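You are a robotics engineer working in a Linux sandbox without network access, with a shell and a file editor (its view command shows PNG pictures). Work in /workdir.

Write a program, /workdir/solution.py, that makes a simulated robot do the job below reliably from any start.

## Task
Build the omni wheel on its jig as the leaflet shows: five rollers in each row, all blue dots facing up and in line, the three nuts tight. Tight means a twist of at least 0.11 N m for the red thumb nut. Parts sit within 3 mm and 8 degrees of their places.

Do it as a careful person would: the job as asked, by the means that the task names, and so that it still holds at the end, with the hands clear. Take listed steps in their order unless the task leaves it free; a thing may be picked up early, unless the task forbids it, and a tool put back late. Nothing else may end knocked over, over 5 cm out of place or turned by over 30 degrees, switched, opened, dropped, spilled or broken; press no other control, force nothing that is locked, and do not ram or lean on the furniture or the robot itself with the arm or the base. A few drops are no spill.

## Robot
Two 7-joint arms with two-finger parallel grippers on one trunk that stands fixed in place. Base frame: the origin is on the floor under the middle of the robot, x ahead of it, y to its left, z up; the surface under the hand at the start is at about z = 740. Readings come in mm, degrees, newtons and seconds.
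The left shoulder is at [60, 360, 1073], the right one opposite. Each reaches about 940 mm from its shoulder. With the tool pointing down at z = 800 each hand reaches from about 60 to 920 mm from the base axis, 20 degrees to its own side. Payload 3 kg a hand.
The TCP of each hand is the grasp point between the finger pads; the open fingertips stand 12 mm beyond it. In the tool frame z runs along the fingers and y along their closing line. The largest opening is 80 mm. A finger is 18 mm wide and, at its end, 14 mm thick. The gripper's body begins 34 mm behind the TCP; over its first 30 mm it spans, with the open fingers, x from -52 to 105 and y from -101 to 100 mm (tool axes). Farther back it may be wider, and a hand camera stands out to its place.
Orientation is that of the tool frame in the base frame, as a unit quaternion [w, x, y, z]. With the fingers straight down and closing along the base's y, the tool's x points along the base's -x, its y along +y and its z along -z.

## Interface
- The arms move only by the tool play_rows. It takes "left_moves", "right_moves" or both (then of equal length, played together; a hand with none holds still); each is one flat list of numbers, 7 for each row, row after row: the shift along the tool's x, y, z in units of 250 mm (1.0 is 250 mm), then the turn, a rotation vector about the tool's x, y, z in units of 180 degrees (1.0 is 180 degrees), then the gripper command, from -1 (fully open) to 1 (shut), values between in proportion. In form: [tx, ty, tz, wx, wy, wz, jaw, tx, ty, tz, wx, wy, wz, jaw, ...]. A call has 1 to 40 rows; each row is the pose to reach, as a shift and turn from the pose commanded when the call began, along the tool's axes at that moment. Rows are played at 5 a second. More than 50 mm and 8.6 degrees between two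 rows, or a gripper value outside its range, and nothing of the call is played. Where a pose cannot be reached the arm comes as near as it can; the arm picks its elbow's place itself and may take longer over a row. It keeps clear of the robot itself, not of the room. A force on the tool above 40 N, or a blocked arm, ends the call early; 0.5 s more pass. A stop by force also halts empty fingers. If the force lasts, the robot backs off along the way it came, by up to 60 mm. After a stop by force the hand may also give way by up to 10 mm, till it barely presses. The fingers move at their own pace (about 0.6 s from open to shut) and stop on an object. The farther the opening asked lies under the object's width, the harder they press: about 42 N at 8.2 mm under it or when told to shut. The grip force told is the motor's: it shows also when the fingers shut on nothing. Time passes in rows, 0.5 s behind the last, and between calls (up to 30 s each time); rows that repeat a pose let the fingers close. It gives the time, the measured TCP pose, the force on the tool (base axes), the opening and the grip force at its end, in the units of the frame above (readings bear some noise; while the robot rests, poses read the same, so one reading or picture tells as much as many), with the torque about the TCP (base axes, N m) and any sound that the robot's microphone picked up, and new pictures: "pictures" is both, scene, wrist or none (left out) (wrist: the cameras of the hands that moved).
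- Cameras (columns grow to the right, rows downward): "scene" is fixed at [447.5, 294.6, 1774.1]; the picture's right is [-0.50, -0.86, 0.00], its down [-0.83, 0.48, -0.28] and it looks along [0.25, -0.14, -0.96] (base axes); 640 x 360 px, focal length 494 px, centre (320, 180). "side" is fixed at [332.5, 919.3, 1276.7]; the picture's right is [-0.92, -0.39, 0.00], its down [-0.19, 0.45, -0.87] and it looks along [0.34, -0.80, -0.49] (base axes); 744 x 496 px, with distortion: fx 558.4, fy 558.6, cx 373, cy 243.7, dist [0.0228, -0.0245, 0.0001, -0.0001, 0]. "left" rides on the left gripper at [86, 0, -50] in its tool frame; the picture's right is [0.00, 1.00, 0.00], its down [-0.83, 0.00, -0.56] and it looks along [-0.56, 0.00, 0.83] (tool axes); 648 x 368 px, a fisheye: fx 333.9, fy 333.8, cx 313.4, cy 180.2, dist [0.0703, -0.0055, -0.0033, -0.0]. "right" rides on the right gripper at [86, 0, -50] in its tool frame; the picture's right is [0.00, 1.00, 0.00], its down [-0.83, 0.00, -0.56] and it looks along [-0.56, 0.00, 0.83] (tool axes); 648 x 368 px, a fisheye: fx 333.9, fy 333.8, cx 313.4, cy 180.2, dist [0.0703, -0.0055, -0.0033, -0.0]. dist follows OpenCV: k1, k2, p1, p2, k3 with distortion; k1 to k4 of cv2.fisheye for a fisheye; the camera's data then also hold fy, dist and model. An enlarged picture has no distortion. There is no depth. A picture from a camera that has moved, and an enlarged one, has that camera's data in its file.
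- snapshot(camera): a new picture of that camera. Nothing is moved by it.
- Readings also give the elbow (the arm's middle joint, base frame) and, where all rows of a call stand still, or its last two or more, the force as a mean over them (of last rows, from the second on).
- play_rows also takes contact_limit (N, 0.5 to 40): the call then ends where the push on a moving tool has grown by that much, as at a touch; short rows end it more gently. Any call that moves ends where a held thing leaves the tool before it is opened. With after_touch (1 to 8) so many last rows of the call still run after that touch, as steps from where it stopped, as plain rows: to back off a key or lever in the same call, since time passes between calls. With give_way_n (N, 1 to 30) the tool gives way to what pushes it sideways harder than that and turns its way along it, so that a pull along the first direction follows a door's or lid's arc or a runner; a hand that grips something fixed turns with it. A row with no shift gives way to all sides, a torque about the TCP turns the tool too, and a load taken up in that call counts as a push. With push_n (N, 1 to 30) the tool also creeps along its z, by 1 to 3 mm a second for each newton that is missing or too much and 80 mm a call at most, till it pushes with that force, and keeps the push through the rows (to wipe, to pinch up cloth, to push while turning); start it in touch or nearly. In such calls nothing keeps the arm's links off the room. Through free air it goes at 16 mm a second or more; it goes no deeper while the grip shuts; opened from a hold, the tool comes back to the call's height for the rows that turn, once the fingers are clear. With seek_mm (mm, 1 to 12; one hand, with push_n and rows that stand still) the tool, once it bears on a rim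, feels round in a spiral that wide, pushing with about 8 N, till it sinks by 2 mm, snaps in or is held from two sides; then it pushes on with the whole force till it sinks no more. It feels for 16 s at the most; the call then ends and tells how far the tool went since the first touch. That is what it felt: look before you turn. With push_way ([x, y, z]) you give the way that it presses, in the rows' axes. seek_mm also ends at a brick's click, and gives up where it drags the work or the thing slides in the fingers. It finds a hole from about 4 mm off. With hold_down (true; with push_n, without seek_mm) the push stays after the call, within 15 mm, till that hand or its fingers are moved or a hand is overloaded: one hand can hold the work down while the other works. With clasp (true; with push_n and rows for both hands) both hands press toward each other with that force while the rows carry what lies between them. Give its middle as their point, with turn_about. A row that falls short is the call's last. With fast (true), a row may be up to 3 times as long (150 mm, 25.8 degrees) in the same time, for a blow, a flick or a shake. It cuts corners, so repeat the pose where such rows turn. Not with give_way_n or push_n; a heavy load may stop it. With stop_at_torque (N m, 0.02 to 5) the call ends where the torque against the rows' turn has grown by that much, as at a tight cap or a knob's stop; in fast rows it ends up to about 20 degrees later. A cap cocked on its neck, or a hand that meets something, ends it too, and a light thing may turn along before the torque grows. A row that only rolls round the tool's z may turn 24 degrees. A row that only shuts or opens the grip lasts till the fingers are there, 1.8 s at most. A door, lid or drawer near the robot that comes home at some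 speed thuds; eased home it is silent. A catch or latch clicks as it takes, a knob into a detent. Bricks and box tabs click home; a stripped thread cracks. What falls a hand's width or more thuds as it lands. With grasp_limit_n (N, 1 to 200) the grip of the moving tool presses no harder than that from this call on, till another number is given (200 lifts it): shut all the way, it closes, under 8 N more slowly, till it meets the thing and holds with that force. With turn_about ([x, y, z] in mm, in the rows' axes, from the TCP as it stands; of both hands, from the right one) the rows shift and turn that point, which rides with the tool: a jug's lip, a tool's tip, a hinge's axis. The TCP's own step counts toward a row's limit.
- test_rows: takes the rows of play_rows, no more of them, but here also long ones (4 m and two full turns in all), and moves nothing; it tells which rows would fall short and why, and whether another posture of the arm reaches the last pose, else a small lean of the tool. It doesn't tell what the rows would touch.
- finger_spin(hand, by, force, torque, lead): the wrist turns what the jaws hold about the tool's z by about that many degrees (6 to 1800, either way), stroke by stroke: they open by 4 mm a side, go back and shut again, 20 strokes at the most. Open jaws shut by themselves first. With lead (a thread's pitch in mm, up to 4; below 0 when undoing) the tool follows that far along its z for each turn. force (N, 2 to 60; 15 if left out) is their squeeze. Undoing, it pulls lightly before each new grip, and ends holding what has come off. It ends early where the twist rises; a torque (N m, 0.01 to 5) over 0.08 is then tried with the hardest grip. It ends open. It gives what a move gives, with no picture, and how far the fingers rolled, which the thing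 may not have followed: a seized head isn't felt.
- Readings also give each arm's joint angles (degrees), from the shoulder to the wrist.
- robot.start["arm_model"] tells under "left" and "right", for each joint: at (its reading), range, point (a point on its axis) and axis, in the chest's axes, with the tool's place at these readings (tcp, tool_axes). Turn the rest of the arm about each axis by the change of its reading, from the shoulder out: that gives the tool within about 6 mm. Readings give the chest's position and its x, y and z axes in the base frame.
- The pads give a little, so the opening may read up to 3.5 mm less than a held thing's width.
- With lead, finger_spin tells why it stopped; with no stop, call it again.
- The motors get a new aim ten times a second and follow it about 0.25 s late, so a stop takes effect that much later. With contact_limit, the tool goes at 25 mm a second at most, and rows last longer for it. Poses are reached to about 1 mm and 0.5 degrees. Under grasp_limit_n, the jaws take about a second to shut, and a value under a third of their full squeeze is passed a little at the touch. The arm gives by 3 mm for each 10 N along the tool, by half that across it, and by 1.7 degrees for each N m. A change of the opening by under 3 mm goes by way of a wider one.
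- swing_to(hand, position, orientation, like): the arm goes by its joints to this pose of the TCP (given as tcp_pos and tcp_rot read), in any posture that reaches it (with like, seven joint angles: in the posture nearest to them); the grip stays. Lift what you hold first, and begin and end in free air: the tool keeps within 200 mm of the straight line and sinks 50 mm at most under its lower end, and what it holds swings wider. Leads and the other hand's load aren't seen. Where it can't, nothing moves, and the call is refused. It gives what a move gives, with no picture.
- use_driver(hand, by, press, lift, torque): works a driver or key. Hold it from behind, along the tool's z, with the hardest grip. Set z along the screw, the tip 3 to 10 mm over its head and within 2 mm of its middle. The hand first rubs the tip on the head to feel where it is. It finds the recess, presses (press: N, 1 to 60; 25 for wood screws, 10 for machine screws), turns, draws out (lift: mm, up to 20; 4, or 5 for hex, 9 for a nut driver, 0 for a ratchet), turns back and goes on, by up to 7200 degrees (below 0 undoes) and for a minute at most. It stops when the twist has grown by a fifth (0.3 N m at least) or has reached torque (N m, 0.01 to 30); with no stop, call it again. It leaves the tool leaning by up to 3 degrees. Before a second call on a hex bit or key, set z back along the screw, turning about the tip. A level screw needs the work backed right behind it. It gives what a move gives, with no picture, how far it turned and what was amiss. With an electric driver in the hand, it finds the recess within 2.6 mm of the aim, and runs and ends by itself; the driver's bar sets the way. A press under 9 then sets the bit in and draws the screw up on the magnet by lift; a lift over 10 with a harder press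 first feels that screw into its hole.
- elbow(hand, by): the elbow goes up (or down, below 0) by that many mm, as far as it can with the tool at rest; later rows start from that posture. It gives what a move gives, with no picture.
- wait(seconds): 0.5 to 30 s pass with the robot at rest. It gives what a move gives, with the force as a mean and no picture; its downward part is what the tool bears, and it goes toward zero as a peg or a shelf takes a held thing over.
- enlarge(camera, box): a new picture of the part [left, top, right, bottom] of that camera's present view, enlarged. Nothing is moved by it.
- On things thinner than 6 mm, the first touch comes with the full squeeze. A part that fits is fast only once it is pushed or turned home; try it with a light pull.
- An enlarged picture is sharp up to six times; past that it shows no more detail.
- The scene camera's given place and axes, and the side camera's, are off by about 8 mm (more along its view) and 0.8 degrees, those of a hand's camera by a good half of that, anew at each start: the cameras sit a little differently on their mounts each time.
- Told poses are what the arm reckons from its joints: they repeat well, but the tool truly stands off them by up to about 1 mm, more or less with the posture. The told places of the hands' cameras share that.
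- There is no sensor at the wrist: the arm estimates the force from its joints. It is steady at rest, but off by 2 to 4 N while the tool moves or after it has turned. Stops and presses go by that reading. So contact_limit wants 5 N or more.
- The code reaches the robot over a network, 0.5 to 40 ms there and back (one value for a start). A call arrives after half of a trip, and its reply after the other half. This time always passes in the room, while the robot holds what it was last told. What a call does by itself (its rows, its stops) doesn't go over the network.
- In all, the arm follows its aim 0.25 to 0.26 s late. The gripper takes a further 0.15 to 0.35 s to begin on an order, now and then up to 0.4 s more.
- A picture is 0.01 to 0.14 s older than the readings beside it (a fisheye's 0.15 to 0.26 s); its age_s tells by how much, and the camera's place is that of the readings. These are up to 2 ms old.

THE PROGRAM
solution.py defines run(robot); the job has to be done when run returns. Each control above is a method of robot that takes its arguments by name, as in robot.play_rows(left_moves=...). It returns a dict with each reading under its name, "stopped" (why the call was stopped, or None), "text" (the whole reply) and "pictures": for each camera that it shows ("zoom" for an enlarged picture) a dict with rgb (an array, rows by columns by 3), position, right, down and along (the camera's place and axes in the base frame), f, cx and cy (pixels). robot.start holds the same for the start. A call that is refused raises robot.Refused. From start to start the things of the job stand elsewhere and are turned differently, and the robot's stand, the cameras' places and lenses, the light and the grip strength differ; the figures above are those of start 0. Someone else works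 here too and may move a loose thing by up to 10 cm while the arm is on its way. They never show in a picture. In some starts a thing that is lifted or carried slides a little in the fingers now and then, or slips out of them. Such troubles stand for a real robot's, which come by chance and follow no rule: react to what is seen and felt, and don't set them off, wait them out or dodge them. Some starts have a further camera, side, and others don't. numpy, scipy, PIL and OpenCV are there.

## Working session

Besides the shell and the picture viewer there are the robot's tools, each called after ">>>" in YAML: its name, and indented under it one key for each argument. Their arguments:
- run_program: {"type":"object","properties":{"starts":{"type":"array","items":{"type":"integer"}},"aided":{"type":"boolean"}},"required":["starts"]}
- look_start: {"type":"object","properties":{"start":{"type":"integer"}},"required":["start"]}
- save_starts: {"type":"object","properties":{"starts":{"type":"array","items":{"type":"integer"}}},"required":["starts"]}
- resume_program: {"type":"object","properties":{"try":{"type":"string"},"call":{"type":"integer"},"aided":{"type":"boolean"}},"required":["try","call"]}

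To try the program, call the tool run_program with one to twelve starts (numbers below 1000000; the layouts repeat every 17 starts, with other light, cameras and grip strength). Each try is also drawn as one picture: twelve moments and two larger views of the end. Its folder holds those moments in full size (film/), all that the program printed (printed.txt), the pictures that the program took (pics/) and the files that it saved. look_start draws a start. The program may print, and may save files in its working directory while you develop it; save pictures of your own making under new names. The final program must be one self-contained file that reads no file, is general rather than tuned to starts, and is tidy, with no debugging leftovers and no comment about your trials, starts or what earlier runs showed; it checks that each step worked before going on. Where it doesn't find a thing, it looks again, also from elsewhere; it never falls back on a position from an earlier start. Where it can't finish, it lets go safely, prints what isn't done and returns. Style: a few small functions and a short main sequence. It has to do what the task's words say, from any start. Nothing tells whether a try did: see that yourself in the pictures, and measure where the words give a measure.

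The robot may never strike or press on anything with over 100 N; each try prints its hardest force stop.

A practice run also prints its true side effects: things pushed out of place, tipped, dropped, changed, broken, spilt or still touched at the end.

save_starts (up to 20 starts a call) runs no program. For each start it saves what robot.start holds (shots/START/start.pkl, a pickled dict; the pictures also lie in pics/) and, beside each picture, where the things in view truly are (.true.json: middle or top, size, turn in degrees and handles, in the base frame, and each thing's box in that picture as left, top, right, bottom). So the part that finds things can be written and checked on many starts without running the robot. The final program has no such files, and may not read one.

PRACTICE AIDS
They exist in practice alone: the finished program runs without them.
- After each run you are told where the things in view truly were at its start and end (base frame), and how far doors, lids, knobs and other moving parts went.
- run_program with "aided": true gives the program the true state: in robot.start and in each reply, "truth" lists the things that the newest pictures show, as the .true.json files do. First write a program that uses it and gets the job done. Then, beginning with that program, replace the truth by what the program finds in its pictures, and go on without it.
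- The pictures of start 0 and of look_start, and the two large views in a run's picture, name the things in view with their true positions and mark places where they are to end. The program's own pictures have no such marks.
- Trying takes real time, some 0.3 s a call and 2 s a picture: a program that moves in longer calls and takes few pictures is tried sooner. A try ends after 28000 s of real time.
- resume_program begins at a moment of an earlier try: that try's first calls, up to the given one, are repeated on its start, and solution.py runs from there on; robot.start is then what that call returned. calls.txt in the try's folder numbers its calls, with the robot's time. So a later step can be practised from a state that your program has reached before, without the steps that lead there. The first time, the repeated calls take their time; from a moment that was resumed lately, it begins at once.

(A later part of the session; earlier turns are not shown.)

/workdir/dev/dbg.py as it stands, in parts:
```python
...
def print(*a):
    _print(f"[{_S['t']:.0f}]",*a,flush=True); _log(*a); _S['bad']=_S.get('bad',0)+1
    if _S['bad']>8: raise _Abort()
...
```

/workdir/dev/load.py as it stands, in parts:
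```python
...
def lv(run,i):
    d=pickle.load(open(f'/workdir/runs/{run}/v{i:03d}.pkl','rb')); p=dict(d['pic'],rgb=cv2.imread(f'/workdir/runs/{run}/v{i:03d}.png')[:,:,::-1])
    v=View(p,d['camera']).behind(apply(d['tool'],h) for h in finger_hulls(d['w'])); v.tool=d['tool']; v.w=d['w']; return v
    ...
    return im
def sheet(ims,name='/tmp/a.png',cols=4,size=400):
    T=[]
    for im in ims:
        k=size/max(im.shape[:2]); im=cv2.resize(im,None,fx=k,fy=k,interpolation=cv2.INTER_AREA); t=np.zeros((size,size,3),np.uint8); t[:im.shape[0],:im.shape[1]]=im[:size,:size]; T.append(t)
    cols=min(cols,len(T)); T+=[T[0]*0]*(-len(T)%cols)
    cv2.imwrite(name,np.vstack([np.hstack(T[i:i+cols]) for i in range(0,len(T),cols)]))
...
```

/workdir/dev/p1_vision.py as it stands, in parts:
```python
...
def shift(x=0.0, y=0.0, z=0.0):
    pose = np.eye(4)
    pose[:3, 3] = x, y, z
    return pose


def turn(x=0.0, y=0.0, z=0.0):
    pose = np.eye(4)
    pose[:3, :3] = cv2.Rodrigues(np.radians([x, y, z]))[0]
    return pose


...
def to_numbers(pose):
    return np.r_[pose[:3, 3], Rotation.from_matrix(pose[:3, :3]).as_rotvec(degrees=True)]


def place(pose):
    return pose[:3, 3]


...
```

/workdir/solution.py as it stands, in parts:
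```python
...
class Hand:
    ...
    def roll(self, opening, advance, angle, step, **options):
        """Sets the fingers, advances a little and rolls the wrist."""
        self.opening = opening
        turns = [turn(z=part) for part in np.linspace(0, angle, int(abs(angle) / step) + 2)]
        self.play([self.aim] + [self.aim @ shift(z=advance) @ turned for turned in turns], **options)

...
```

```bash
cd /workdir; sed -n 178,216p runs/018_start1/log.txt | cut -c1-330;  sed -n 228,246p runs/018_start1/log.txt | cut -c1-230
```

```text
[470|686]   SEAT 11 True 0.0 v109 0.91 [-0.26  0.22  0.03 -0.04  0.03 -0.1 ]
[470|686] STEP nut
[470|687] PICK nut [826.6  -3.3 753.7  -0.    0.8]
[474|690]    rec v110 nut [827.  -3. 754.] -> nut [826.1  -1.8 753.9   0.    0.8] 0.96
[477|695]   play right False miss [ 0.54 -0.31  0.94  0.1   0.2   0.06] F [-0.8, 0.5, 0.0] w 24.1 ['stopped in row 8 (right hand): the force on the tool passed its limit at 40 N (the readings are from after the stop); the commanded pose is now the measured one']
[480|700] PICKED nut right grip 15 w 13.3 [813.   -9.5 794.   30.  159.2] J [12.2, 68.0, 19.7, 61.3, -25.1, 33.5, 5.5]
[490|713]    rec v111 nut [455.  75. 746.] -> nut [454.4  76.1 746.5  -0.    0.8] 0.96
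[490|713] PUT [ 456.2   52.1  808.4 -267.2  160. ]
[490|713] PICK nut [454.3  77.5 745.7  -0.    0.8]
[495|718]   swing right 2.8s [ 0.1  -0.3   0.33  0.11  0.   -0.23] [-11.5, -43.8, -0.2, 166.7, -0.2, 57.1, -11.7] []
[499|722]    rec v112 nut [454.  77. 746.] -> nut [455.9  78.  744.7  -0.    0.6] 0.95
[506|730] PICKED nut left grip 0 w 12.9 [455.   78.6 786.2 -45.  179.4] J [18.3, 23.6, 14.2, 138.8, -18.6, 18.5, 4.0]
[510|738]   load v113 0.87 [ 0.71  1.49 -0.39  0.    0.29  0.  ]
[510|739]   wheel v114 0.90 [ 0.47  0.32 38.64  0.39]
[517|749]   lined [-0.25  0.43 -9.4   0.06 -0.04 -0.06]
[518|755]   play left False miss [-0.01  0.75 -2.02  0.35 -0.22 -0.19] F [-0.1, 0.2, 0.7] w 12.9 ['stopped in row 6 (left hand): contact']
[518|755] FITTED nut 13 left twist -2 [ 0.33  0.45 -4.6   0.06 -0.04 -0.06] F [-0.1, 0.2, 0.7]
[528|794]   SEAT 13 True 3.7 v115 0.95 [ 0.58  1.27  3.74  0.18 -0.34  0.22]
[528|794] SCREW
[533|799]   wheel v116 0.90 [ 0.4   0.77 38.75  1.23]
[533|800]   SEAT 13 True 4.0 v117 0.98 [-0.21 -0.43  3.97 -0.26  0.26 -0.14]
[543|818]    roll left 23.9 e [ 1.35  0.65 -0.45  0.14] w 14.0 g 14.9 F [4.4, 1.7, -4.3] tw -167 J7 -144.2
[550|839]    roll left 23.9 e [ 1.49  0.41 -0.35  0.37] w 13.3 g 13.3 F [5.1, 0.1, -5.0] tw -167 J7 -144.5
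[556|863]    roll left 23.9 e [ 1.15  0.29 -0.24  0.25] w 13.9 g 16.9 F [5.2, 0.4, -4.6] tw -167 J7 -144.2
[563|880]    roll left 23.9 e [-0.01  0.58 -0.44 -0.1 ] w 13.1 g 13.2 F [1.1, 2.1, -5.8] tw -167 J7 -143.9
[569|897]    roll left 23.9 e [ 0.5   0.56 -0.04 -0.22] w 13.5 g 13.4 F [1.7, 1.2, -4.9] tw -167 J7 -143.7
[575|915]    roll left 23.9 e [ 1.1   0.5  -0.65  0.14] w 13.9 g 14.6 F [4.3, 0.1, -4.5] tw -167 J7 -143.9
[581|939]    roll left 23.9 e [ 1.42  0.53 -0.85  0.14] w 13.1 g 14.6 F [4.3, 0.0, -3.4] tw -167 J7 -144.0
[587|965]    roll left 23.9 e [ 0.91  0.14 -0.04 -0.1 ] w 13.8 g 14.8 F [4.7, 0.7, -4.5] tw -167 J7 -143.9
[594|996]    roll left 23.9 e [ 0.47  0.46 -0.34  0.01] w 13.1 g 14.8 F [3.9, -0.3, -4.3] tw -167 J7 -144.2
[600|1021]    roll left 23.9 e [ 0.91  0.14 -0.34  0.14] w 13.7 g 14.5 F [5.3, -0.2, -4.3] tw -167 J7 -144.0
[606|1043]    roll left 23.9 e [ 0.96  0.34 -0.44  0.14] w 13.9 g 15.3 F [5.4, 0.0, -4.7] tw -167 J7 -144.1
[617|1104]    roll left 6 e [ 0.72  0.6  -0.24  0.01] w 12.9 g 24.7 F [5.6, 0.6, -4.2] tw -167 J7 -144.0
[625|1146]   play left False miss [   0.28    0.1     0.16   -0.39    0.11 -107.65] F [1.0, 2.7, -4.7] w 13.5 ['stopped in row 13 (left hand): the torque grew by the amount asked; the commanded pose is now the measured one']
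[625|1146]    roll left 6 e [-0.  0.  0.  0.] w 13.5 g 25.0 F [1.0, 2.7, -4.7] tw -59 J7 -46.5
[631|1156]   wheel v118 0.91 [-0.02  1.53 38.63  0.76]
[631|1158]   SEAT 13 True -0.5 v119 0.92 [-0.73 -0.08 -0.46 -0.02  0.32 -0.06]
[631|1158] TIGHT
[631|1158] PICK nut [454.6 -74.2 745.7  -0.    0.6]
[676|1251]   SEAT 14 True 4.2 v125 0.97 [ 0.4   0.4   4.24 -0.04 -0.36  0.03]
[686|1267]    roll right 23.9 e [-1.38 -0.57 -0.83  0.21] w 14.0 g 14.9 F [3.3, -0.4, 2.3] tw 13 J7 -5.5
[692|1281]    roll right 23.9 e [-0.39 -0.58 -0.43  0.1 ] w 13.1 g 13.0 F [1.8, -2.2, 2.6] tw 13 J7 -6.3
[697|1297]    roll right 23.9 e [-1.17 -0.5  -0.23  0.21] w 13.8 g 13.8 F [2.9, 1.7, 2.1] tw 13 J7 -6.1
[703|1318]    roll right 23.9 e [-0.4  -0.72  0.07 -0.05] w 13.1 g 15.6 F [0.7, -0.2, 1.2] tw 13 J7 -6.3
[709|1340]    roll right 23.9 e [-0.75 -0.51 -0.03  0.36] w 13.9 g 14.7 F [3.6, 1.2, 1.3] tw 13 J7 -5.8
[714|1358]    roll right 23.9 e [-0.32 -0.51 -0.03 -0.26] w 13.1 g 14.1 F [1.2, -0.1, 0.6] tw 13 J7 -6.3
[720|1384]    roll right 23.9 e [-0.61 -0.51  0.17  0.1 ] w 13.9 g 14.7 F [3.9, -0.1, 1.2] tw 13 J7 -5.8
[726|1411]    roll right 23.9 e [-0.68 -0.58 -0.13  0.1 ] w 13.1 g 14.4 F [3.7, 2.6, -0.3] tw 13 J7 -5.9
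[732|1438]    roll right 23.9 e [-1.17 -0.79  0.07  0.1 ] w 13.8 g 14.5 F [3.4, 1.2, 0.1] tw 13 J7 -5.0
[738|1467]    roll right 23.9 e [-0.68 -0.72 -0.03 -0.  ] w 13.1 g 14.9 F [2.6, 1.4, 0.7] tw 13 J7 -5.2
[744|1493]    roll right 23.9 e [-0.68 -0.72 -0.13  0.1 ] w 13.8 g 14.7 F [4.6, 1.8, -0.2] tw 13 J7 -5.2
[749|1518]    roll right 23.9 e [-1.38 -0.43  0.27  0.36] w 13.1 g 14.8 F [3.5, 1.0, 0.6] tw 13 J7 -4.8
[760|1569]    roll right 6 e [-0.74 -0.23  0.17 -0.62] w 13.0 g 24.9 F [1.0, -0.9, 2.6] tw 13 J7 -6.0
[765|1585]   play right False miss [  -0.46    0.06   -0.23   -0.06   -0.06 -133.08] F [0.7, -0.5, 1.5] w 13.0 ['stopped in row 9 (right hand): the torque grew by the amount asked; the commanded pose is now the measured one']
[765|1585]    roll right 6 e [0. 0. 0. 0.] w 13.0 g 25.4 F [0.7, -0.5, 1.5] tw 146 J7 -126.7
[771|1593]   wheel v126 0.94 [-0.1  -0.12 38.92 -2.31]
[771|1594]   SEAT 14 True -0.3 v127 0.85 [ 0.43  0.23 -0.31 -0.25 -0.16 -0.11]
[771|1594] TIGHT
```

```bash
cd /workdir; for i in 3 4 5 6; do echo "=== x$i"; cat dev/x$i.py; done; for r in 014 015 016 017; do echo == $r; cut -c1-220 runs/${r}_start11/printed.txt | head -50; done
```

```text
=== x3

np.set_printoptions(suppress=True,linewidth=200,precision=2)
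def run(robot):
    S=dict(r=robot.start); n='left'
    def pose():
        r=S['r']; p=shift(*r[n+'_tcp_pos']); p[:3,:3]=Rotation.from_quat(np.roll(r[n+'_tcp_rot'],-1)).as_matrix(); return p
    S['aim']=pose()
    p0=shift(663.5,47.8,824.4)@down(-28.6)
    def extra(r): return [l[:90] for l in r['text'].split('\n') if l.strip() and not l.startswith(('left_','right_','chest','t:','left joints','right joints','stops so far','truth'))]
    log=lambda *a:print(*a,flush=True)
    def things():
        T=robot.snapshot(camera=n)['truth']
        d={t['name'].split()[1]:t for t in T if 'roller' not in t['name'] and norm(np.array(t['centre'])[:2]-place(p0)[:2])<25}
        return 'REL %.0f (nut %s %.0f hub %s %.0f)'%(d['thumb']['yaw']-d['wheel']['yaw']-90,d['thumb']['centre'],d['thumb']['yaw'],d['wheel']['centre'],d['wheel']['yaw'])
    def play(P,op,**k):
        a=S['aim']; rows=[[*to_numbers(inv(a)@q)/np.repeat([250,180],3),1-op/40] for q in P]
        r=S['r']=robot.play_rows(left_moves=np.ravel(rows).tolist(),**k); S['aim']=pose() if r['stopped'] else P[-1]; return r
    def goto(p,op): play(between(S['aim'],p,5)+[p]*2,op)
    def st(): r=S['r']; return 'w %s g %s F %s T %s e %s'%(r[n+'_gripper_width'],r[n+'_gripper_force'],r[n+'_force'],r[n+'_torque'],to_numbers(inv(S['aim'])@pose()))
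    def trial(tag,speed=8,by=64,dz=0,limit=200,dx=0,dy=0,**k):
        off=shift(dx,dy,dz)
        goto(p0,22); play([p0]*3,0,grasp_limit_n=200); play([p0@turn(z=-6*i) for i in (1,2,3,4,5,5)],0); play([S['aim']]*2,22)
        a=things()
        goto(p0@turn(z=-30)@off,22); play([S['aim']]*3,0,grasp_limit_n=limit); s1=st()
        r=play([p0@turn(z=-30+speed*(i+1))@off for i in range(by//speed)],0,**k); s2=st(); play([S['aim']]*3,22)
        log(tag,a[:7],'->',things(),extra(r),'\n     ',s1,'\n     ',s2,'\n     ',st())
    log(things(),pose(),st())
    trial('base'); trial('slow',speed=2); trial('quick',speed=16); trial('long',speed=20,by=140)
    trial('deep',dz=1.5); trial('high',dz=-2.5)
    trial('10N',limit=10); trial('20N',limit=20); trial('30N',limit=30)
    trial('dx4',dx=4); trial('dx7',dx=7)
    for op in (22,0):
        goto(p0@turn(z=-30),22)
        for tq in (0.03,0.05,0.08,0.11,0.14,0.17,0.2,0.24):
            goto(p0@turn(z=-30),22); play([S['aim']]*3,op,grasp_limit_n=200); a=pose()
            r=play([p0@turn(z=-30+4*(i+1)) for i in range(15)],op,stop_at_torque=tq)
            log('probe',op,tq,'turned %.0f'%to_numbers(inv(a)@pose())[5],r['stopped'],st()); play([S['aim']]*2,22)
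    log(things())
=== x4

np.set_printoptions(suppress=True,linewidth=200,precision=2)
def run(robot):
    S=dict(r=robot.start); n='left'
    def pose():
        r=S['r']; p=shift(*r[n+'_tcp_pos']); p[:3,:3]=Rotation.from_quat(np.roll(r[n+'_tcp_rot'],-1)).as_matrix(); return p
    S['aim']=pose()
    p0=shift(663.5,47.8,824.4)@down(-28.6)
    def extra(r): return [l[:90] for l in r['text'].split('\n') if l.strip() and not l.startswith(('left_','right_','chest','t:','left joints','right joints','stops so far','truth'))]
    log=lambda *a:print(*a,flush=True)
    def things():
        T=robot.snapshot(camera=n)['truth']
        d={t['name'].split()[1]:t for t in T if 'roller' not in t['name'] and norm(np.array(t['centre'])[:2]-place(p0)[:2])<25}
        return 'REL %.0f (nut %s %.0f hub %s %.0f)'%(d['thumb']['yaw']-d['wheel']['yaw']-90,d['thumb']['centre'],d['thumb']['yaw'],d['wheel']['centre'],d['wheel']['yaw'])
    def play(P,op,**k):
        a=S['aim']; rows=[[*to_numbers(inv(a)@q)/np.repeat([250,180],3),1-op/40] for q in P]
        r=S['r']=robot.play_rows(left_moves=np.ravel(rows).tolist(),**k); S['aim']=pose() if r['stopped'] else P[-1]; return r
    def goto(p,op): play(between(S['aim'],p,5)+[p]*2,op)
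    def st(): r=S['r']; return 'w %s g %s F %s T %s e %s'%(r[n+'_gripper_width'],r[n+'_gripper_force'],r[n+'_force'],r[n+'_torque'],to_numbers(inv(S['aim'])@pose()))

    log(things(),st())
    for limit in (5,8,11,15,20,25,30,35,200):
        goto(p0@turn(z=-30),22); play([S['aim']]*3,0,grasp_limit_n=limit); s1=st()
        r=play([p0@turn(z=-30+8*(i+1)) for i in range(8)]+[p0@turn(z=34)]*4,0); s2=st(); play([S['aim']]*6,22)
        log(limit,'->',things(),extra(r),'\n     ',s2,'\n     ',st())
    for limit,tqs in ((20,(0.18,0.21,0.24,0.27,0.3)),(30,(0.24,0.28,0.32,0.36,0.4)),(200,(0.3,0.35,0.4,0.45,0.5))):
        for tq in tqs:
            goto(p0@turn(z=-30),22); play([S['aim']]*3,0,grasp_limit_n=limit); a=pose()
            r=play([p0@turn(z=-30+4*(i+1)) for i in range(15)],0,stop_at_torque=tq)
            log('probe',limit,tq,'turned %.0f'%to_numbers(inv(a)@pose())[5],st()); play([S['aim']]*2,22)
    log(things())
=== x5

np.set_printoptions(suppress=True,linewidth=200,precision=2)
def run(robot):
    S=dict(r=robot.start); n='right'
    def pose():
        r=S['r']; p=shift(*r[n+'_tcp_pos']); p[:3,:3]=Rotation.from_quat(np.roll(r[n+'_tcp_rot'],-1)).as_matrix(); return p
    S['aim']=p0=pose(); hub=shift(674.85,28.91,778)
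    def extra(r): return [l[:90] for l in r['text'].split('\n') if l.strip() and not l.startswith(('left_','right_','chest','t:','left joints','right joints','stops so far','truth'))]
    log=lambda *a:print(*a,flush=True)
    def things():
        T=robot.snapshot(camera=n)['truth']
        return [(t['name'].split()[1],t['centre'],t['yaw'],t['tilt']) for t in T if norm(np.array(t['centre'])[:2]-place(hub)[:2])<25]
    def play(P,op,**k):
        a=S['aim']; rows=[[*to_numbers(inv(a)@q)/np.repeat([250,180],3),1-op/40] for q in P]
        r=S['r']=robot.play_rows(right_moves=np.ravel(rows).tolist(),**k); S['aim']=pose() if r['stopped'] else P[-1]; return r
    def st(): r=S['r']; return 'w %s g %s F %s T %s e %s'%(r[n+'_gripper_width'],r[n+'_gripper_force'],r[n+'_force'],r[n+'_torque'],to_numbers(inv(S['aim'])@pose()))
    log(things(),st())
    play([p0]*3,57.5); log(things(),st())
    for a in (2,-2,3.5,-3.5,5,-5,0):
        g=hub@turn(z=a)@inv(hub)@p0
        r=play(between(S['aim'],g,1)+[g],57.5); log(a,things(),st(),extra(r))
    for a in range(0,360,90):
        g=shift(*polar(2.5,a))@p0
        r=play(between(S['aim'],g,1)+[g],57.5); log('xy',a,things(),st(),extra(r))
=== x6

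np.set_printoptions(suppress=True,linewidth=200,precision=2)
def run(robot):
    S=dict(r=robot.start); n='right'
    def pose():
        r=S['r']; p=shift(*r[n+'_tcp_pos']); p[:3,:3]=Rotation.from_quat(np.roll(r[n+'_tcp_rot'],-1)).as_matrix(); return p
    S['aim']=p0=pose(); hub=shift(674.85,28.91,778)
    def extra(r): return [l[:90] for l in r['text'].split('\n') if l.strip() and not l.startswith(('left_','right_','chest','t:','left joints','right joints','stops so far','truth'))]
    log=lambda *a:print(*a,flush=True)
    def things():
        T=robot.snapshot(camera=n)['truth']
        return [(t['name'].split()[1],t['centre'],t['yaw'],t['tilt']) for t in T if norm(np.array(t['centre'])[:2]-place(hub)[:2])<25]
    def play(P,op,**k):
        a=S['aim']; rows=[[*to_numbers(inv(a)@q)/np.repeat([250,180],3),1-op/40] for q in P]
        r=S['r']=robot.play_rows(right_moves=np.ravel(rows).tolist(),**k); S['aim']=pose() if r['stopped'] else P[-1]; return r
    def st(): r=S['r']; return 'w %s g %s F %s T %s e %s'%(r[n+'_gripper_width'],r[n+'_gripper_force'],r[n+'_force'],r[n+'_torque'],to_numbers(inv(S['aim'])@pose()))

    def w(): r=S['r']; return '%.1f/%.1f'%(r[n+'_gripper_width'],r[n+'_gripper_force'])+''.join(extra(r))
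    for z,op in ((0,57.5),(0,57.5),(0,57.5),(25,57.5),(25,57.5),(0,57.5),(0,57.5)):
        p=shift(z=z)@p0; out=[]
        play(between(S['aim'],p,5)+[p]*2,65); play([p]*3,op); out.append(w())
        for a in (4,-4,0):
            g=hub@turn(z=a)@inv(hub)@p; play(between(S['aim'],g,1)+[g],op); out.append(w())
        for a in range(0,360,45):
            g=shift(*polar(2.5,a))@p; play(between(S['aim'],g,2),op); out.append(w())
        log(S['r']['t'],z,op,' '.join(out))
== 014
REL 99 (nut [665.0, 49.0, 817.0] 97 hub [674.0, 30.0, 791.0] -92) [[  0.39   0.92  -0.01 664.5 ]
 [  0.92  -0.39  -0.01  48.3 ]
 [ -0.01  -0.    -1.   824.5 ]
 [  0.     0.     0.     1.  ]] w 22.2 g 0.1 F [-2.4, 1.1, 1.6] T [-0.39, 0.06, 0.03] e [ 0.  0. -0.  0.  0.  0.]
base REL 113 -> REL 64 (nut [665.0, 49.0, 817.0] 62 hub [673.0, 30.0, 791.0] -92) [] 
      w 12.8 g 39.1 F [-1.0, -1.7, -0.5] T [0.5, -0.14, -0.07] e [ 0.19  0.3  -0.3   0.   -0.11  0.02] 
      w 13.2 g 39.0 F [1.3, 2.2, 1.2] T [-0.06, 0.01, 0.2] e [ 0.38  1.44 -0.1  -0.12 -0.2  -0.34] 
      w 22.2 g 0.1 F [-0.4, -0.4, 1.0] T [-0.02, 0.16, 0.14] e [ 0.32 -0.4   0.1  -0.12 -0.2   0.07]
slow REL 65  -> REL 63 (nut [665.0, 48.0, 817.0] 61 hub [673.0, 30.0, 791.0] -92) [] 
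      w 12.8 g 38.9 F [0.4, -2.2, -0.4] T [0.43, 0.05, -0.16] e [ 0.3  -0.09  0.2   0.12 -0.34 -0.09] 
      w 13.2 g 38.9 F [2.2, 2.7, 0.7] T [-0.11, -0.12, 0.26] e [ 0.43  1.12  0.2  -0.1   0.06 -0.5 ] 
      w 22.2 g 0.0 F [-0.7, 1.1, 0.9] T [-0.08, 0.01, 0.02] e [ 0.49  0.14  0.2  -0.1   0.06 -0.08]
quick REL 64  -> REL 61 (nut [665.0, 48.0, 817.0] 59 hub [673.0, 30.0, 791.0] -92) [] 
      w 12.8 g 38.8 F [-0.4, -1.0, -0.1] T [0.32, -0.04, -0.06] e [ 0.31 -0.29 -0.2   0.   -0.11 -0.09] 
      w 13.0 g 38.6 F [1.6, 4.0, 1.5] T [-0.16, 0.06, 0.24] e [ 0.83  1.22 -0.2  -0.06 -0.1   0.07] 
      w 22.0 g 0.0 F [0.3, 1.4, 1.7] T [-0.12, 0.08, 0.07] e [-0.27  0.09 -0.1  -0.06 -0.1   0.07]
long REL 63  -> REL 60 (nut [665.0, 48.0, 817.0] 59 hub [673.0, 30.0, 791.0] -91) [] 
      w 12.8 g 38.7 F [-0.7, -2.5, -0.8] T [0.39, -0.06, -0.08] e [ 0.31 -0.29  0.1   0.   -0.23  0.25] 
      w 13.0 g 38.8 F [-1.0, 2.4, 2.0] T [-0.43, -0.03, -0.1] e [-0.86 -0.09 -0.5   0.04 -0.11  0.18] 
      w 21.8 g 0.0 F [-2.5, 2.8, 2.3] T [-0.39, -0.21, 0.1] e [-0.05  0.36 -0.4   0.11  0.04  0.18]
deep REL 62  -> REL 60 (nut [665.0, 48.0, 817.0] 58 hub [673.0, 30.0, 791.0] -92) [] 
      w 13.0 g 38.8 F [0.4, -1.2, -0.2] T [0.23, 0.18, -0.04] e [ 0.   -0.1  -0.4  -0.    0.11  0.25] 
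      w 13.0 g 38.9 F [0.8, 3.4, 1.1] T [-0.19, -0.09, 0.24] e [ 0.16  0.99 -0.7  -0.29  0.18 -0.34] 
      w 22.0 g 0.1 F [-1.2, 0.2, 1.1] T [-0.15, -0.01, 0.06] e [ 0.36 -0.04 -0.6  -0.28 -0.23  0.07]
high REL 63  -> REL 62 (nut [665.0, 48.0, 817.0] 60 hub [673.0, 30.0, 791.0] -92) [] 
      w 12.8 g 39.3 F [0.0, -1.8, 0.7] T [0.27, -0.03, -0.29] e [ 0.31 -0.29 -0.2   0.12 -0.34  0.14] 
      w 13.0 g 39.1 F [0.8, 2.0, 1.2] T [-0.08, -0.01, 0.26] e [ 0.39  0.99 -0.2  -0.34 -0.33 -0.34] 
      w 22.0 g 0.1 F [-0.9, 0.6, 0.6] T [-0.18, 0.07, 0.15] e [ 0.27 -0.09 -0.2   0.    0.    0.07]
10N REL 63  -> REL 63 (nut [664.0, 48.0, 817.0] 62 hub [673.0, 30.0, 791.0] -91) [] 
      w 13.2 g 11.0 F [-0.6, -0.5, -0.5] T [0.25, -0.14, -0.1] e [ 0.21 -0.3   0.    0.   -0.23  0.14] 
      w 13.8 g 10.9 F [1.2, 1.3, 0.7] T [-0.06, -0.16, 0.06] e [ 0.13  0.63  0.2  -0.12 -0.2  -0.08] 
      w 21.8 g 0.0 F [-0.5, -0.1, 0.8] T [0.15, -0.06, -0.12] e [ 0.18 -0.36 -0.2  -0.12 -0.2  -0.08]
20N REL 64  -> REL 64 (nut [665.0, 48.0, 817.0] 62 hub [673.0, 30.0, 791.0] -92) [] 
      w 13.0 g 18.2 F [0.8, -1.6, -0.9] T [0.28, 0.08, -0.12] e [ 0.31 -0.29 -0.1  -0.    0.11  0.14] 
      w 13.5 g 20.2 F [1.3, 3.4, 1.3] T [-0.15, 0.07, 0.19] e [ 0.61  0.77 -0.4  -0.2   0.12 -0.18] 
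      w 21.5 g 0.0 F [0.1, 0.7, 1.0] T [-0.04, 0.02, 0.02] e [-0.31 -0.27  0.   -0.29  0.18 -0.08]
30N REL 64  -> REL 64 (nut [665.0, 48.0, 817.0] 62 hub [673.0, 30.0, 791.0] -92) [] 
      w 13.0 g 27.6 F [0.6, -0.6, -1.1] T [0.19, -0.01, -0.12] e [ 0.02 -0.7  -0.2  -0.    0.11  0.14] 
      w 13.5 g 28.4 F [2.0, 1.9, 0.8] T [0.03, 0.11, 0.14] e [ 0.35  0.63  0.   -0.1   0.06 -0.34] 
      w 22.2 g 0.1 F [-0.5, -0.2, 1.3] T [0.02, 0.03, 0.1] e [-0.45 -0.01 -0.1  -0.1   0.06  0.17]
dx4 REL 64  -> REL 63 (nut [665.0, 48.0, 817.0] 61 hub [673.0, 30.0, 791.0] -92) [] 
      w 12.8 g 39.4 F [0.3, -3.0, -0.8] T [0.39, 0.01, -0.05] e [ 0.2   0.    0.    0.   -0.11  0.02] 
      w 13.2 g 38.5 F [2.8, 1.4, 0.6] T [-0.07, -0.03, 0.4] e [ 0.59  0.92 -0.1  -0.12 -0.2  -0.18] 
      w 22.2 g 0.2 F [-1.3, -0.2, 1.0] T [-0.12, -0.08, 0.14] e [-0.2  -0.17  0.   -0.12 -0.2  -0.08]
dx7 REL 63  -> REL 63 (nut [667.0, 46.0, 817.0] 61 hub [675.0, 28.0, 791.0] -92) ['stopped in row 8 (left hand): the held thing left the tool; the commanded pose is now the '] 
      w 12.8 g 38.9 F [0.5, -3.4, -0.6] T [0.45, 0.02, -0.03] e [ 0.21 -0.12 -0.1   0.   -0.23 -0.09] 
      w 0.0 g 30.4 F [-2.0, 1.2, 1.0] T [0.13, -0.03, -0.04] e [ 0.  0. -0. -0.  0.  0.] 
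      w 22.0 g 0.0 F [-1.4, -0.2, 1.8] T [0.01, -0.15, -0.03] e [-1.    0.04  0.09  0.   -0.   -0.15]
probe 22 0.03 turned 12 stopped in row 5 (left hand): the torque grew by the amount asked; the commanded pose is now the measured one w 22.0 g 0.1 F [1.4, -0.3, -0.3] T [0.23, 0.05, 0.11] e [ 0. -0.  0.  0. -0.  0.]
probe 22 0.05 turned 3 stopped in row 3 (left hand): the torque grew by the amount asked; the commanded pose is now the measured one w 22.0 g 0.0 F [2.4, 0.3, 0.6] T [-0.05, 0.13, 0.09] e [ 0. -0.  0.  0.  0.  0.]
== 015
REL 99 (nut [665.0, 49.0, 817.0] 97 hub [674.0, 30.0, 791.0] -92) w 22.2 g 0.1 F [-2.4, 1.1, 1.6] T [-0.39, 0.06, 0.03] e [ 0.  0. -0.  0.  0.  0.]
5 -> REL 98 (nut [664.0, 48.0, 817.0] 98 hub [673.0, 30.0, 791.0] -90) [] 
      w 13.5 g 2.0 F [0.7, 2.6, 0.2] T [0.0, -0.14, 0.01] e [ 0.62  0.55 -0.5  -0.22 -0.14 -0.08] 
      w 21.5 g 0.1 F [-1.5, 0.0, 0.4] T [0.04, -0.14, -0.02] e [ 0.18  0.09 -0.6  -0.22 -0.14 -0.08]
8 -> REL 98 (nut [664.0, 48.0, 817.0] 98 hub [673.0, 30.0, 791.0] -90) [] 
      w 13.5 g 5.3 F [-1.6, 3.2, 2.1] T [0.08, -0.02, -0.01] e [ 0.31  0.5  -0.8  -0.16 -0.04  0.07] 
      w 22.5 g 0.0 F [-0.5, -0.2, 1.8] T [-0.06, 0.02, 0.01] e [ 0.05 -0.09 -0.7  -0.16 -0.04  0.07]
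11 -> REL 99 (nut [664.0, 48.0, 817.0] 98 hub [673.0, 30.0, 791.0] -91) [] 
      w 13.2 g 8.0 F [1.3, 3.8, -0.1] T [-0.17, 0.02, 0.08] e [ 0.17  0.54 -0.8  -0.2   0.12 -0.08] 
      w 22.2 g 0.1 F [-0.8, 1.3, 0.2] T [-0.17, -0.02, 0.01] e [ 0.23 -0.22 -0.3  -0.2   0.12 -0.08]
15 -> REL 98 (nut [665.0, 48.0, 817.0] 96 hub [674.0, 30.0, 791.0] -92) [] 
      w 13.0 g 14.8 F [-1.4, 4.5, 1.4] T [-0.02, -0.07, 0.02] e [ 0.61  0.99 -0.4  -0.29  0.18  0.07] 
      w 22.0 g 0.1 F [-2.1, 1.1, 1.2] T [-0.1, -0.15, -0.05] e [-0.45  0.22 -0.3  -0.29  0.18  0.07]
20 -> REL 89 (nut [665.0, 48.0, 817.0] 88 hub [673.0, 30.0, 791.0] -91) [] 
      w 13.2 g 19.3 F [0.2, 3.3, 1.2] T [-0.14, -0.12, 0.05] e [ 0.39  0.54 -0.6  -0.26  0.02  0.07] 
      w 22.2 g 0.0 F [-1.2, 0.6, 1.2] T [-0.06, -0.03, 0.03] e [ 0.32 -0.4  -0.7  -0.26  0.02  0.07]
25 -> REL 85 (nut [665.0, 48.0, 817.0] 84 hub [673.0, 30.0, 791.0] -91) [] 
      w 13.5 g 22.3 F [0.4, 3.3, 1.2] T [-0.05, -0.07, 0.17] e [-0.15  0.94 -0.6  -0.31 -0.08 -0.08] 
      w 22.5 g 0.0 F [-0.9, 1.1, 0.8] T [-0.1, 0.0, 0.08] e [-0.09  0.18 -0.7   0.2  -0.12  0.07]
30 -> REL 72 (nut [665.0, 48.0, 817.0] 70 hub [673.0, 30.0, 791.0] -92) [] 
      w 13.5 g 38.8 F [0.5, 4.8, 0.8] T [-0.28, 0.03, 0.11] e [ 1.06  1.22 -0.1  -0.1   0.06 -0.18] 
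      w 22.5 g 0.0 F [-1.5, 1.7, 0.9] T [-0.13, -0.02, 0.01] e [-0.14  0.27 -0.7  -0.14  0.22 -0.18]
35 -> REL 67 (nut [665.0, 48.0, 817.0] 65 hub [673.0, 30.0, 791.0] -92) [] 
      w 13.5 g 36.7 F [0.7, 2.7, 1.1] T [-0.05, -0.1, 0.13] e [ 0.3   1.17 -0.1  -0.14  0.22 -0.08] 
      w 22.5 g 0.0 F [-0.8, 0.5, 0.6] T [-0.11, -0.01, -0.1] e [ 0.05 -0.09 -0.2  -0.14  0.22 -0.08]
200 -> REL 62 (nut [665.0, 48.0, 817.0] 60 hub [673.0, 30.0, 791.0] -92) [] 
      w 13.0 g 38.8 F [0.6, 4.2, 0.0] T [-0.11, -0.09, 0.18] e [ 0.43  1.35 -0.4  -0.14  0.22 -0.08] 
      w 22.0 g 0.1 F [-0.9, 1.2, 0.5] T [-0.08, 0.03, 0.09] e [ 0.32 -0.17 -0.5  -0.14  0.22 -0.08]
probe 20 0.18 turned 10 w 13.0 g 17.7 F [-1.3, -0.8, -0.2] T [0.02, -0.21, 0.21] e [-0. -0. -0.  0.  0.  0.]
probe 20 0.21 turned 57 w 13.0 g 17.9 F [1.3, 3.9, 0.8] T [-0.57, 0.24, 0.14] e [-0.  0.  0. -0.  0.  0.]
probe 20 0.24 turned 15 w 13.2 g 18.0 F [0.6, 1.6, 0.9] T [-0.17, 0.04, 0.17] e [ 0.  0.  0. -0.  0.  0.]
probe 20 0.27 turned 22 w 13.5 g 19.5 F [-0.7, 3.0, 0.7] T [-0.18, -0.05, 0.11] e [ 0.  0. -0.  0. -0. -0.]
probe 20 0.3 turned 11 w 13.0 g 17.6 F [0.5, 0.4, -1.5] T [-0.11, 0.15, 0.23] e [ 0.  0. -0.  0.  0. -0.]
probe 30 0.24 turned 18 w 13.2 g 24.2 F [-0.4, 0.3, 1.9] T [0.15, -0.09, -0.03] e [-0. -0.  0.  0.  0.  0.]
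probe 30 0.28 turned 58 w 13.0 g 24.4 F [-0.8, 5.1, 1.6] T [-0.56, -0.15, 0.05] e [ 0. -0.  0. -0. -0.  0.]
probe 30 0.32 turned 60 w 13.0 g 23.7 F [-1.1, 8.0, 0.7] T [-0.7, -0.11, 0.11] e [ 0.51  0.9   0.8  -0.16 -0.04 -0.29]
probe 30 0.36 turned 60 w 13.0 g 22.9 F [0.9, 6.5, 1.7] T [-0.46, -0.1, 0.17] e [ 0.47  0.76  0.5  -0.2   0.11 -0.29]
probe 30 0.4 turned 60 w 13.0 g 23.0 F [2.8, 4.8, 1.8] T [-0.65, 0.11, 0.21] e [ 0.13  0.55  0.6  -0.1   0.06 -0.19]
probe 200 0.3 turned 24 w 13.2 g 38.6 F [-0.9, 1.4, -0.5] T [0.07, -0.01, 0.0] e [ 0. -0.  0. -0.  0. -0.]
probe 200 0.35 turned 13 w 12.8 g 39.2 F [-0.5, -1.2, -0.5] T [-0.09, 0.03, 0.12] e [ 0.  0.  0. -0. -0. -0.]
probe 200 0.4 turned 16 w 12.8 g 39.2 F [0.4, -0.1, 1.1] T [-0.07, -0.01, 0.14] e [-0.  0.  0.  0.  0.  0.]
probe 200 0.45 turned 60 w 12.8 g 39.2 F [2.8, 4.4, 1.6] T [-0.44, -0.02, 0.27] e [ 0.4   1.07 -0.1  -0.26  0.01 -0.29]
probe 200 0.5 turned 60 w 12.8 g 39.3 F [1.3, 4.2, 0.9] T [-0.51, 0.02, 0.36] e [ 0.1   1.   -0.4  -0.21 -0.14 -0.29]
REL 58 (nut [665.0, 48.0, 817.0] 56 hub [673.0, 30.0, 791.0] -92)
== 016
[('middle', [675.0, 30.0, 790.0], -89.0, 0), ('side', [677.0, 30.0, 810.0], -89.0, 3), ('wheel', [674.0, 30.0, 791.0], -89.0, 0)] w 64.8 g 0.1 F [0.1, 0.3, 0.3] T [-0.04, -0.06, 0.0] e [ 0. -0.  0. -0.  0. -0.]
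[('middle', [675.0, 30.0, 790.0], -89.0, 0), ('side', [677.0, 30.0, 810.0], -89.0, 3), ('wheel', [674.0, 30.0, 791.0], -89.0, 0)] w 57.8 g 0.1 F [0.1, 0.1, -0.1] T [-0.01, -0.09, 0.03] e [ 0. -0.  0. -0.  0. -0.]
2 [('middle', [675.0, 30.0, 790.0], -89.0, 0), ('side', [677.0, 30.0, 810.0], -89.0, 3), ('wheel', [674.0, 30.0, 791.0], -89.0, 0)] w 57.8 g 0.3 F [1.4, -0.8, -1.0] T [0.22, 0.17, 0.07] e [-0.06 -0.45 -0.1  -0.01 -0.    
-2 [('middle', [675.0, 30.0, 790.0], -89.0, 0), ('side', [676.0, 30.0, 810.0], -89.0, 3), ('wheel', [674.0, 30.0, 791.0], -89.0, 0)] w 58.0 g 0.2 F [0.2, -0.4, 0.0] T [0.08, -0.03, -0.03] e [ 0.02  0.17  0.1   0.01  0.  
3.5 [('middle', [675.0, 30.0, 790.0], -89.0, 0), ('side', [677.0, 30.0, 807.0], -88.0, 0), ('wheel', [674.0, 30.0, 791.0], -89.0, 0)] w 58.0 g 0.5 F [-2.0, -2.7, -2.4] T [0.16, -0.17, 0.07] e [ 0.01 -0.1   0.1  -0.05  0.
-3.5 [('middle', [675.0, 30.0, 790.0], -89.0, 0), ('side', [677.0, 31.0, 807.0], -90.0, 0), ('wheel', [674.0, 30.0, 791.0], -89.0, 0)] w 58.0 g 0.4 F [-1.8, 1.4, 0.1] T [-0.27, -0.19, 0.19] e [ 0.32  0.25 -0.1   0.01  0.
5 [('middle', [675.0, 30.0, 790.0], -89.0, 0), ('side', [677.0, 30.0, 807.0], -88.0, 0), ('wheel', [674.0, 30.0, 791.0], -89.0, 0)] w 58.0 g 0.5 F [-1.3, -2.2, 0.3] T [-0.01, 0.06, -0.08] e [ 0.44 -0.34  0.1   0.05  0.14
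-5 [('middle', [675.0, 30.0, 790.0], -90.0, 0), ('side', [677.0, 31.0, 807.0], -91.0, 0), ('wheel', [674.0, 30.0, 791.0], -90.0, 0)] w 58.0 g 0.3 F [-3.7, 0.9, -1.0] T [-0.12, -0.21, 0.0] e [ 0.6  -0.05  0.   -0.02  0.11
0 [('middle', [675.0, 30.0, 790.0], -90.0, 0), ('side', [677.0, 30.0, 807.0], -90.0, 0), ('wheel', [674.0, 30.0, 791.0], -90.0, 0)] w 58.0 g 0.4 F [-0.2, 0.3, -2.9] T [0.08, -0.02, -0.04] e [ 0.14 -0.52 -0.2  -0.04  0.11
xy 0 [('middle', [675.0, 30.0, 790.0], -90.0, 0), ('side', [677.0, 30.0, 807.0], -90.0, 0), ('wheel', [674.0, 30.0, 791.0], -90.0, 0)] w 58.0 g 0.4 F [-2.0, -0.4, -1.3] T [-0.08, -0.23, -0.02] e [ 0.26  0.32 -0.3  -0.   
xy 90 [('middle', [675.0, 30.0, 790.0], -90.0, 0), ('side', [676.0, 31.0, 807.0], -90.0, 0), ('wheel', [674.0, 30.0, 791.0], -90.0, 0)] w 58.0 g 1.4 F [-1.3, -3.7, -0.5] T [0.02, -0.39, -0.16] e [ 0.04 -0.72 -0.    0.11 
xy 180 [('middle', [675.0, 30.0, 790.0], -90.0, 0), ('side', [677.0, 30.0, 807.0], -90.0, 0), ('wheel', [674.0, 31.0, 791.0], -90.0, 0)] w 72.0 g 0.0 F [-2.1, -1.6, -0.1] T [0.17, -0.03, 0.1] e [ 0.56 -0.08  0.    0.04 -
xy 270 [('middle', [674.0, 30.0, 790.0], -90.0, 0), ('side', [676.0, 30.0, 807.0], -90.0, 0), ('wheel', [673.0, 30.0, 791.0], -90.0, 0)] w 58.5 g 1.8 F [-2.8, 3.7, 0.1] T [-0.02, -0.2, -0.06] e [-0.34  1.12 -0.1  -0.22 -
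== 017
512.4 0 57.5 57.8/0.1 58.0/0.2 58.0/0.5 57.8/0.2 58.0/0.4 58.0/0.2 58.0/0.5 58.2/1.4 72.0/0.0 55.0/0.0 60.0/0.7 57.5/1.3
525.6 0 57.5 57.5/0.0 57.5/0.3 57.5/0.2 57.5/0.2 57.8/1.6 57.5/0.2 57.8/1.0 58.0/1.9 60.8/0.6 57.8/1.1 58.0/1.4 58.0/2.2
538.3 0 57.5 57.0/0.1 57.5/1.4 57.2/0.8 57.2/0.6 57.5/1.8 57.2/0.5 57.2/0.3 57.5/1.4 57.8/2.5 58.2/4.6 57.5/1.2stopped in row 1 (right hand): the held thing left the tool; the commanded pose is now the 57.5/1.5
551.5 25 57.5 57.5/0.0 57.5/0.1 57.5/0.1 57.5/0.0 57.5/0.0 57.5/0.0 57.5/0.0 57.5/0.1 57.5/0.0 57.5/0.2 57.5/0.0 57.5/0.0
563.8 25 57.5 57.5/0.2 57.5/0.1 57.5/0.0 57.5/0.1 57.5/0.1 57.5/0.1 57.5/0.0 57.5/0.1 57.5/0.1 57.5/0.1 57.5/0.1 57.5/0.1
578.7 0 57.5 57.5/0.1 57.8/1.3 57.8/1.3 57.5/0.3 57.5/0.3 57.5/0.1 57.8/1.3 58.0/1.9 58.0/3.4 57.8/2.2 57.5/1.8stopped in row 1 (right hand): the held thing left the tool; the commanded pose is now the 57.5/1.6
591.4 0 57.5 57.5/0.1 57.5/0.2 57.8/0.2 57.5/0.0 57.5/0.3 57.5/0.5 57.8/1.0 58.0/1.2 57.5/0.1 57.5/0.0 57.5/0.1 57.5/0.8
```

```bash
cd /workdir; python3 - <<'E'
import cv2,numpy as np
R='runs/018_start0/'
ims=[]
for i in (121,123,124,128,207,208,212,214):
    a=cv2.imread(R+f'v{i:03d}.png'); h,w=a.shape[:2]; print(i,a.shape)
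    s=int(min(h,w)*(0.22 if i in(121,123,207) else 0.33)); c=a[h//2-s:h//2+s,w//2-s:w//2+s]
    c=cv2.resize(c,(400,400),interpolation=cv2.INTER_CUBIC); cv2.putText(c,str(i),(5,20),0,0.7,(0,255,0),2); ims.append(c)
cv2.imwrite('/tmp/a.png',np.vstack([np.hstack(ims[:4]),np.hstack(ims[4:])]))
E
grep -h -o " g [0-9.]*" runs/*/log.txt | sort -k2 -n | tail -2; for d in runs/0*; do echo -n "$d "; grep -h -o "gripper_force: [0-9.]*" $d/calls.txt 2>/dev/null | sort -k2 -n | tail -1; echo; done | grep force | head; head -c 1500 runs/018_start0/calls.txt
```

```text
121 (648, 648, 3)
123 (648, 648, 3)
124 (648, 648, 3)
128 (648, 648, 3)
207 (648, 648, 3)
208 (648, 648, 3)
212 (648, 648, 3)
214 (648, 648, 3)
 g 42.5
 g 42.6
1 2.7 s swing_to
2 3.9 s swing_to
3 7.1 s swing_to
4 7.1 s snapshot
5 7.8 s enlarge
6 7.9 s enlarge
7 10.9 s play_rows
8 10.9 s enlarge
9 13.8 s play_rows
10 13.8 s enlarge
11 17.3 s play_rows
12 17.3 s enlarge
13 19.5 s play_rows
14 19.5 s enlarge
15 22.8 s play_rows
16 22.8 s enlarge
17 25.4 s play_rows
18 25.4 s enlarge
19 26.8 s play_rows
20 30.7 s swing_to
21 33.8 s swing_to
22 37.5 s play_rows
23 37.5 s enlarge
24 40.4 s play_rows
25 40.4 s enlarge
26 43.6 s play_rows
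27 43.6 s enlarge
28 45.8 s play_rows
29 45.9 s enlarge
30 49.1 s play_rows
31 49.1 s enlarge
32 51.7 s play_rows
33 51.7 s enlarge
34 56.5 s play_rows
35 56.5 s snapshot
36 57.2 s enlarge
37 57.3 s enlarge
38 57.4 s enlarge
39 57.5 s enlarge
40 57.6 s enlarge
41 57.9 s enlarge
42 60.8 s play_rows
43 60.8 s snapshot
44 61.4 s enlarge
45 61.6 s enlarge
46 61.9 s enlarge
47 64.5 s play_rows
48 64.5 s snapshot
49 65.2 s enlarge
50 65.5 s enlarge
51 65.8 s enlarge
52 66.1 s enlarge
53 66.4 s enlarge
54 69.1 s play_rows
55 69.1 s snapshot
56 69.8 s enlarge
57 69.9 s enlarge
58 70.0 s enlarge
59 72.4 s play_rows
60 72.4 s snapshot
61 73.1 s enlarge
62 75.5 s play_rows
63 75.5 s snapshot
64 76.2 s enlarge
65 76.4 s enlarge
66 76.5 s enlarge
67 80.5 s play_rows
68 80.5 s enlarge
69 81.7 s play_rows
70 83.8 s play_rows
71 85.7 s play_rows
72 87.0 s play_rows
73 91.9 s play_rows
74 93.8 s play_rows
75 95.3 s play_rows
76 96.8 s play_rows
77 96.8 s enlarge
78 98.5 s play_rows
79 100.7 s swing_to
80 105.6 s play_rows
```

View /tmp/a.png

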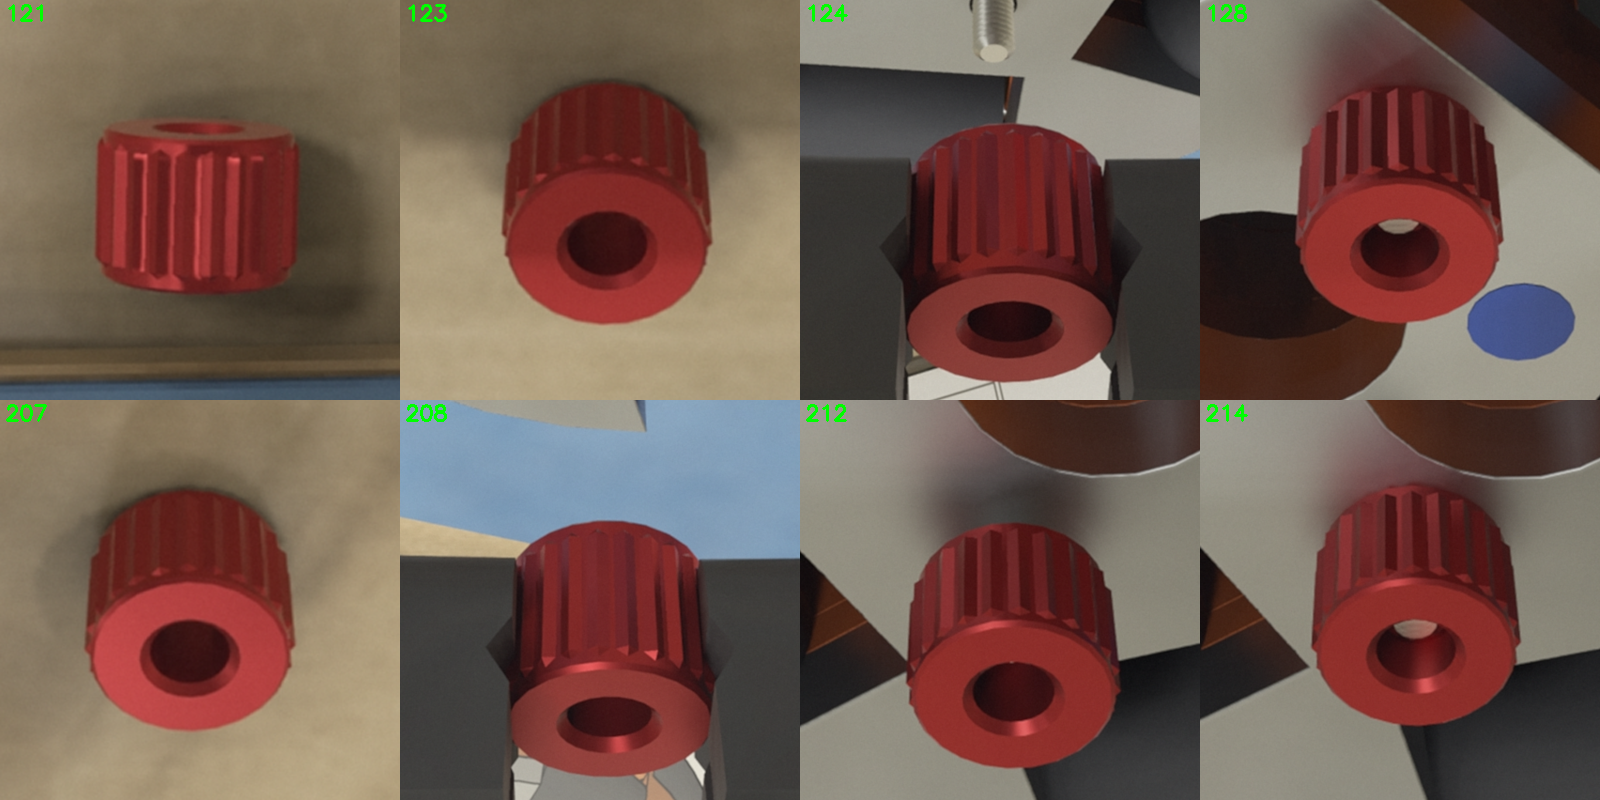

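```bash
cd /workdir; awk '$2>570 && $2<600' runs/018_start1/calls.txt; cat > dev/x7.py <<'E'

np.set_printoptions(suppress=True,linewidth=200,precision=2)
def run(robot):
    S=dict(r=robot.start); n='left'
    def pose():
        r=S['r']; p=shift(*r[n+'_tcp_pos']); p[:3,:3]=Rotation.from_quat(np.roll(r[n+'_tcp_rot'],-1)).as_matrix(); return p
    S['aim']=p0=pose()
    def extra(r): return [l[:90] for l in r['text'].split('\n') if l.strip() and not l.startswith(('left_','right_','chest','t:','left joints','right joints','stops so far','truth'))]
    log=lambda *a:print(*a,flush=True)
    def things():
        T=robot.snapshot(camera=n)['truth']
        d={t['name'].split()[1]:t for t in T if 'roller' not in t['name'] and norm(np.array(t['centre'])[:2]-place(p0)[:2])<25}
        return 'REL %.0f (nut %s %.0f hub %s %.0f)'%(d['thumb']['yaw']-d['wheel']['yaw']-90,d['thumb']['centre'],d['thumb']['yaw'],d['wheel']['centre'],d['wheel']['yaw'])
    def play(P,op,**k):
        a=S['aim']; rows=[[*to_numbers(inv(a)@q)/np.repeat([250,180],3),1-op/40] for q in P]
        r=S['r']=robot.play_rows(left_moves=np.ravel(rows).tolist(),**k); S['aim']=pose() if r['stopped'] else P[-1]
        if extra(r): log(extra(r))
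        return r
    log(robot.start['text']); log(things())
    log('rest',[robot.wait(seconds=0.5)[n+'_torque'][2] for _ in range(8)])
    log('snap',[robot.snapshot(camera=n).get(n+'_torque') for _ in range(4)])
    log('rest3',[robot.wait(seconds=3)[n+'_torque'][2] for _ in range(4)])
    for op in (21,0,0,21,0,0,0,0,0,21,0):
        play([p0],op,grasp_limit_n=200); out=[]; t=S['r']['t']
        for i in range(11):
            r=play([p0@turn(z=15*(i+1))],op); out.append([r[n+'_torque'][2],to_numbers(inv(S['aim'])@pose())[5],r[n+'_gripper_width'],r[n+'_joint angles'][6]-15*(i+1),*r[n+'_force']])
        t=S['r']['t']-t
        play([S['aim']]+[p0@turn(z=a) for a in np.linspace(165,0,8)],21)
        out=np.array(out).T
        log('op',op,'%.1fs'%t,things(),'mean T %.3f e %.2f J %.2f'%(out[0].mean(),out[1].mean(),out[3].mean())); log(out[:4])
E
cat dev/p1_vision.py dev/x7.py > solution.py
```

```text
390 571.6 s play_rows
391 574.7 s play_rows
392 577.8 s play_rows
393 581.0 s play_rows
394 584.0 s play_rows
395 586.7 s play_rows
396 590.3 s play_rows
397 593.8 s play_rows
398 596.5 s play_rows
399 599.9 s play_rows
```

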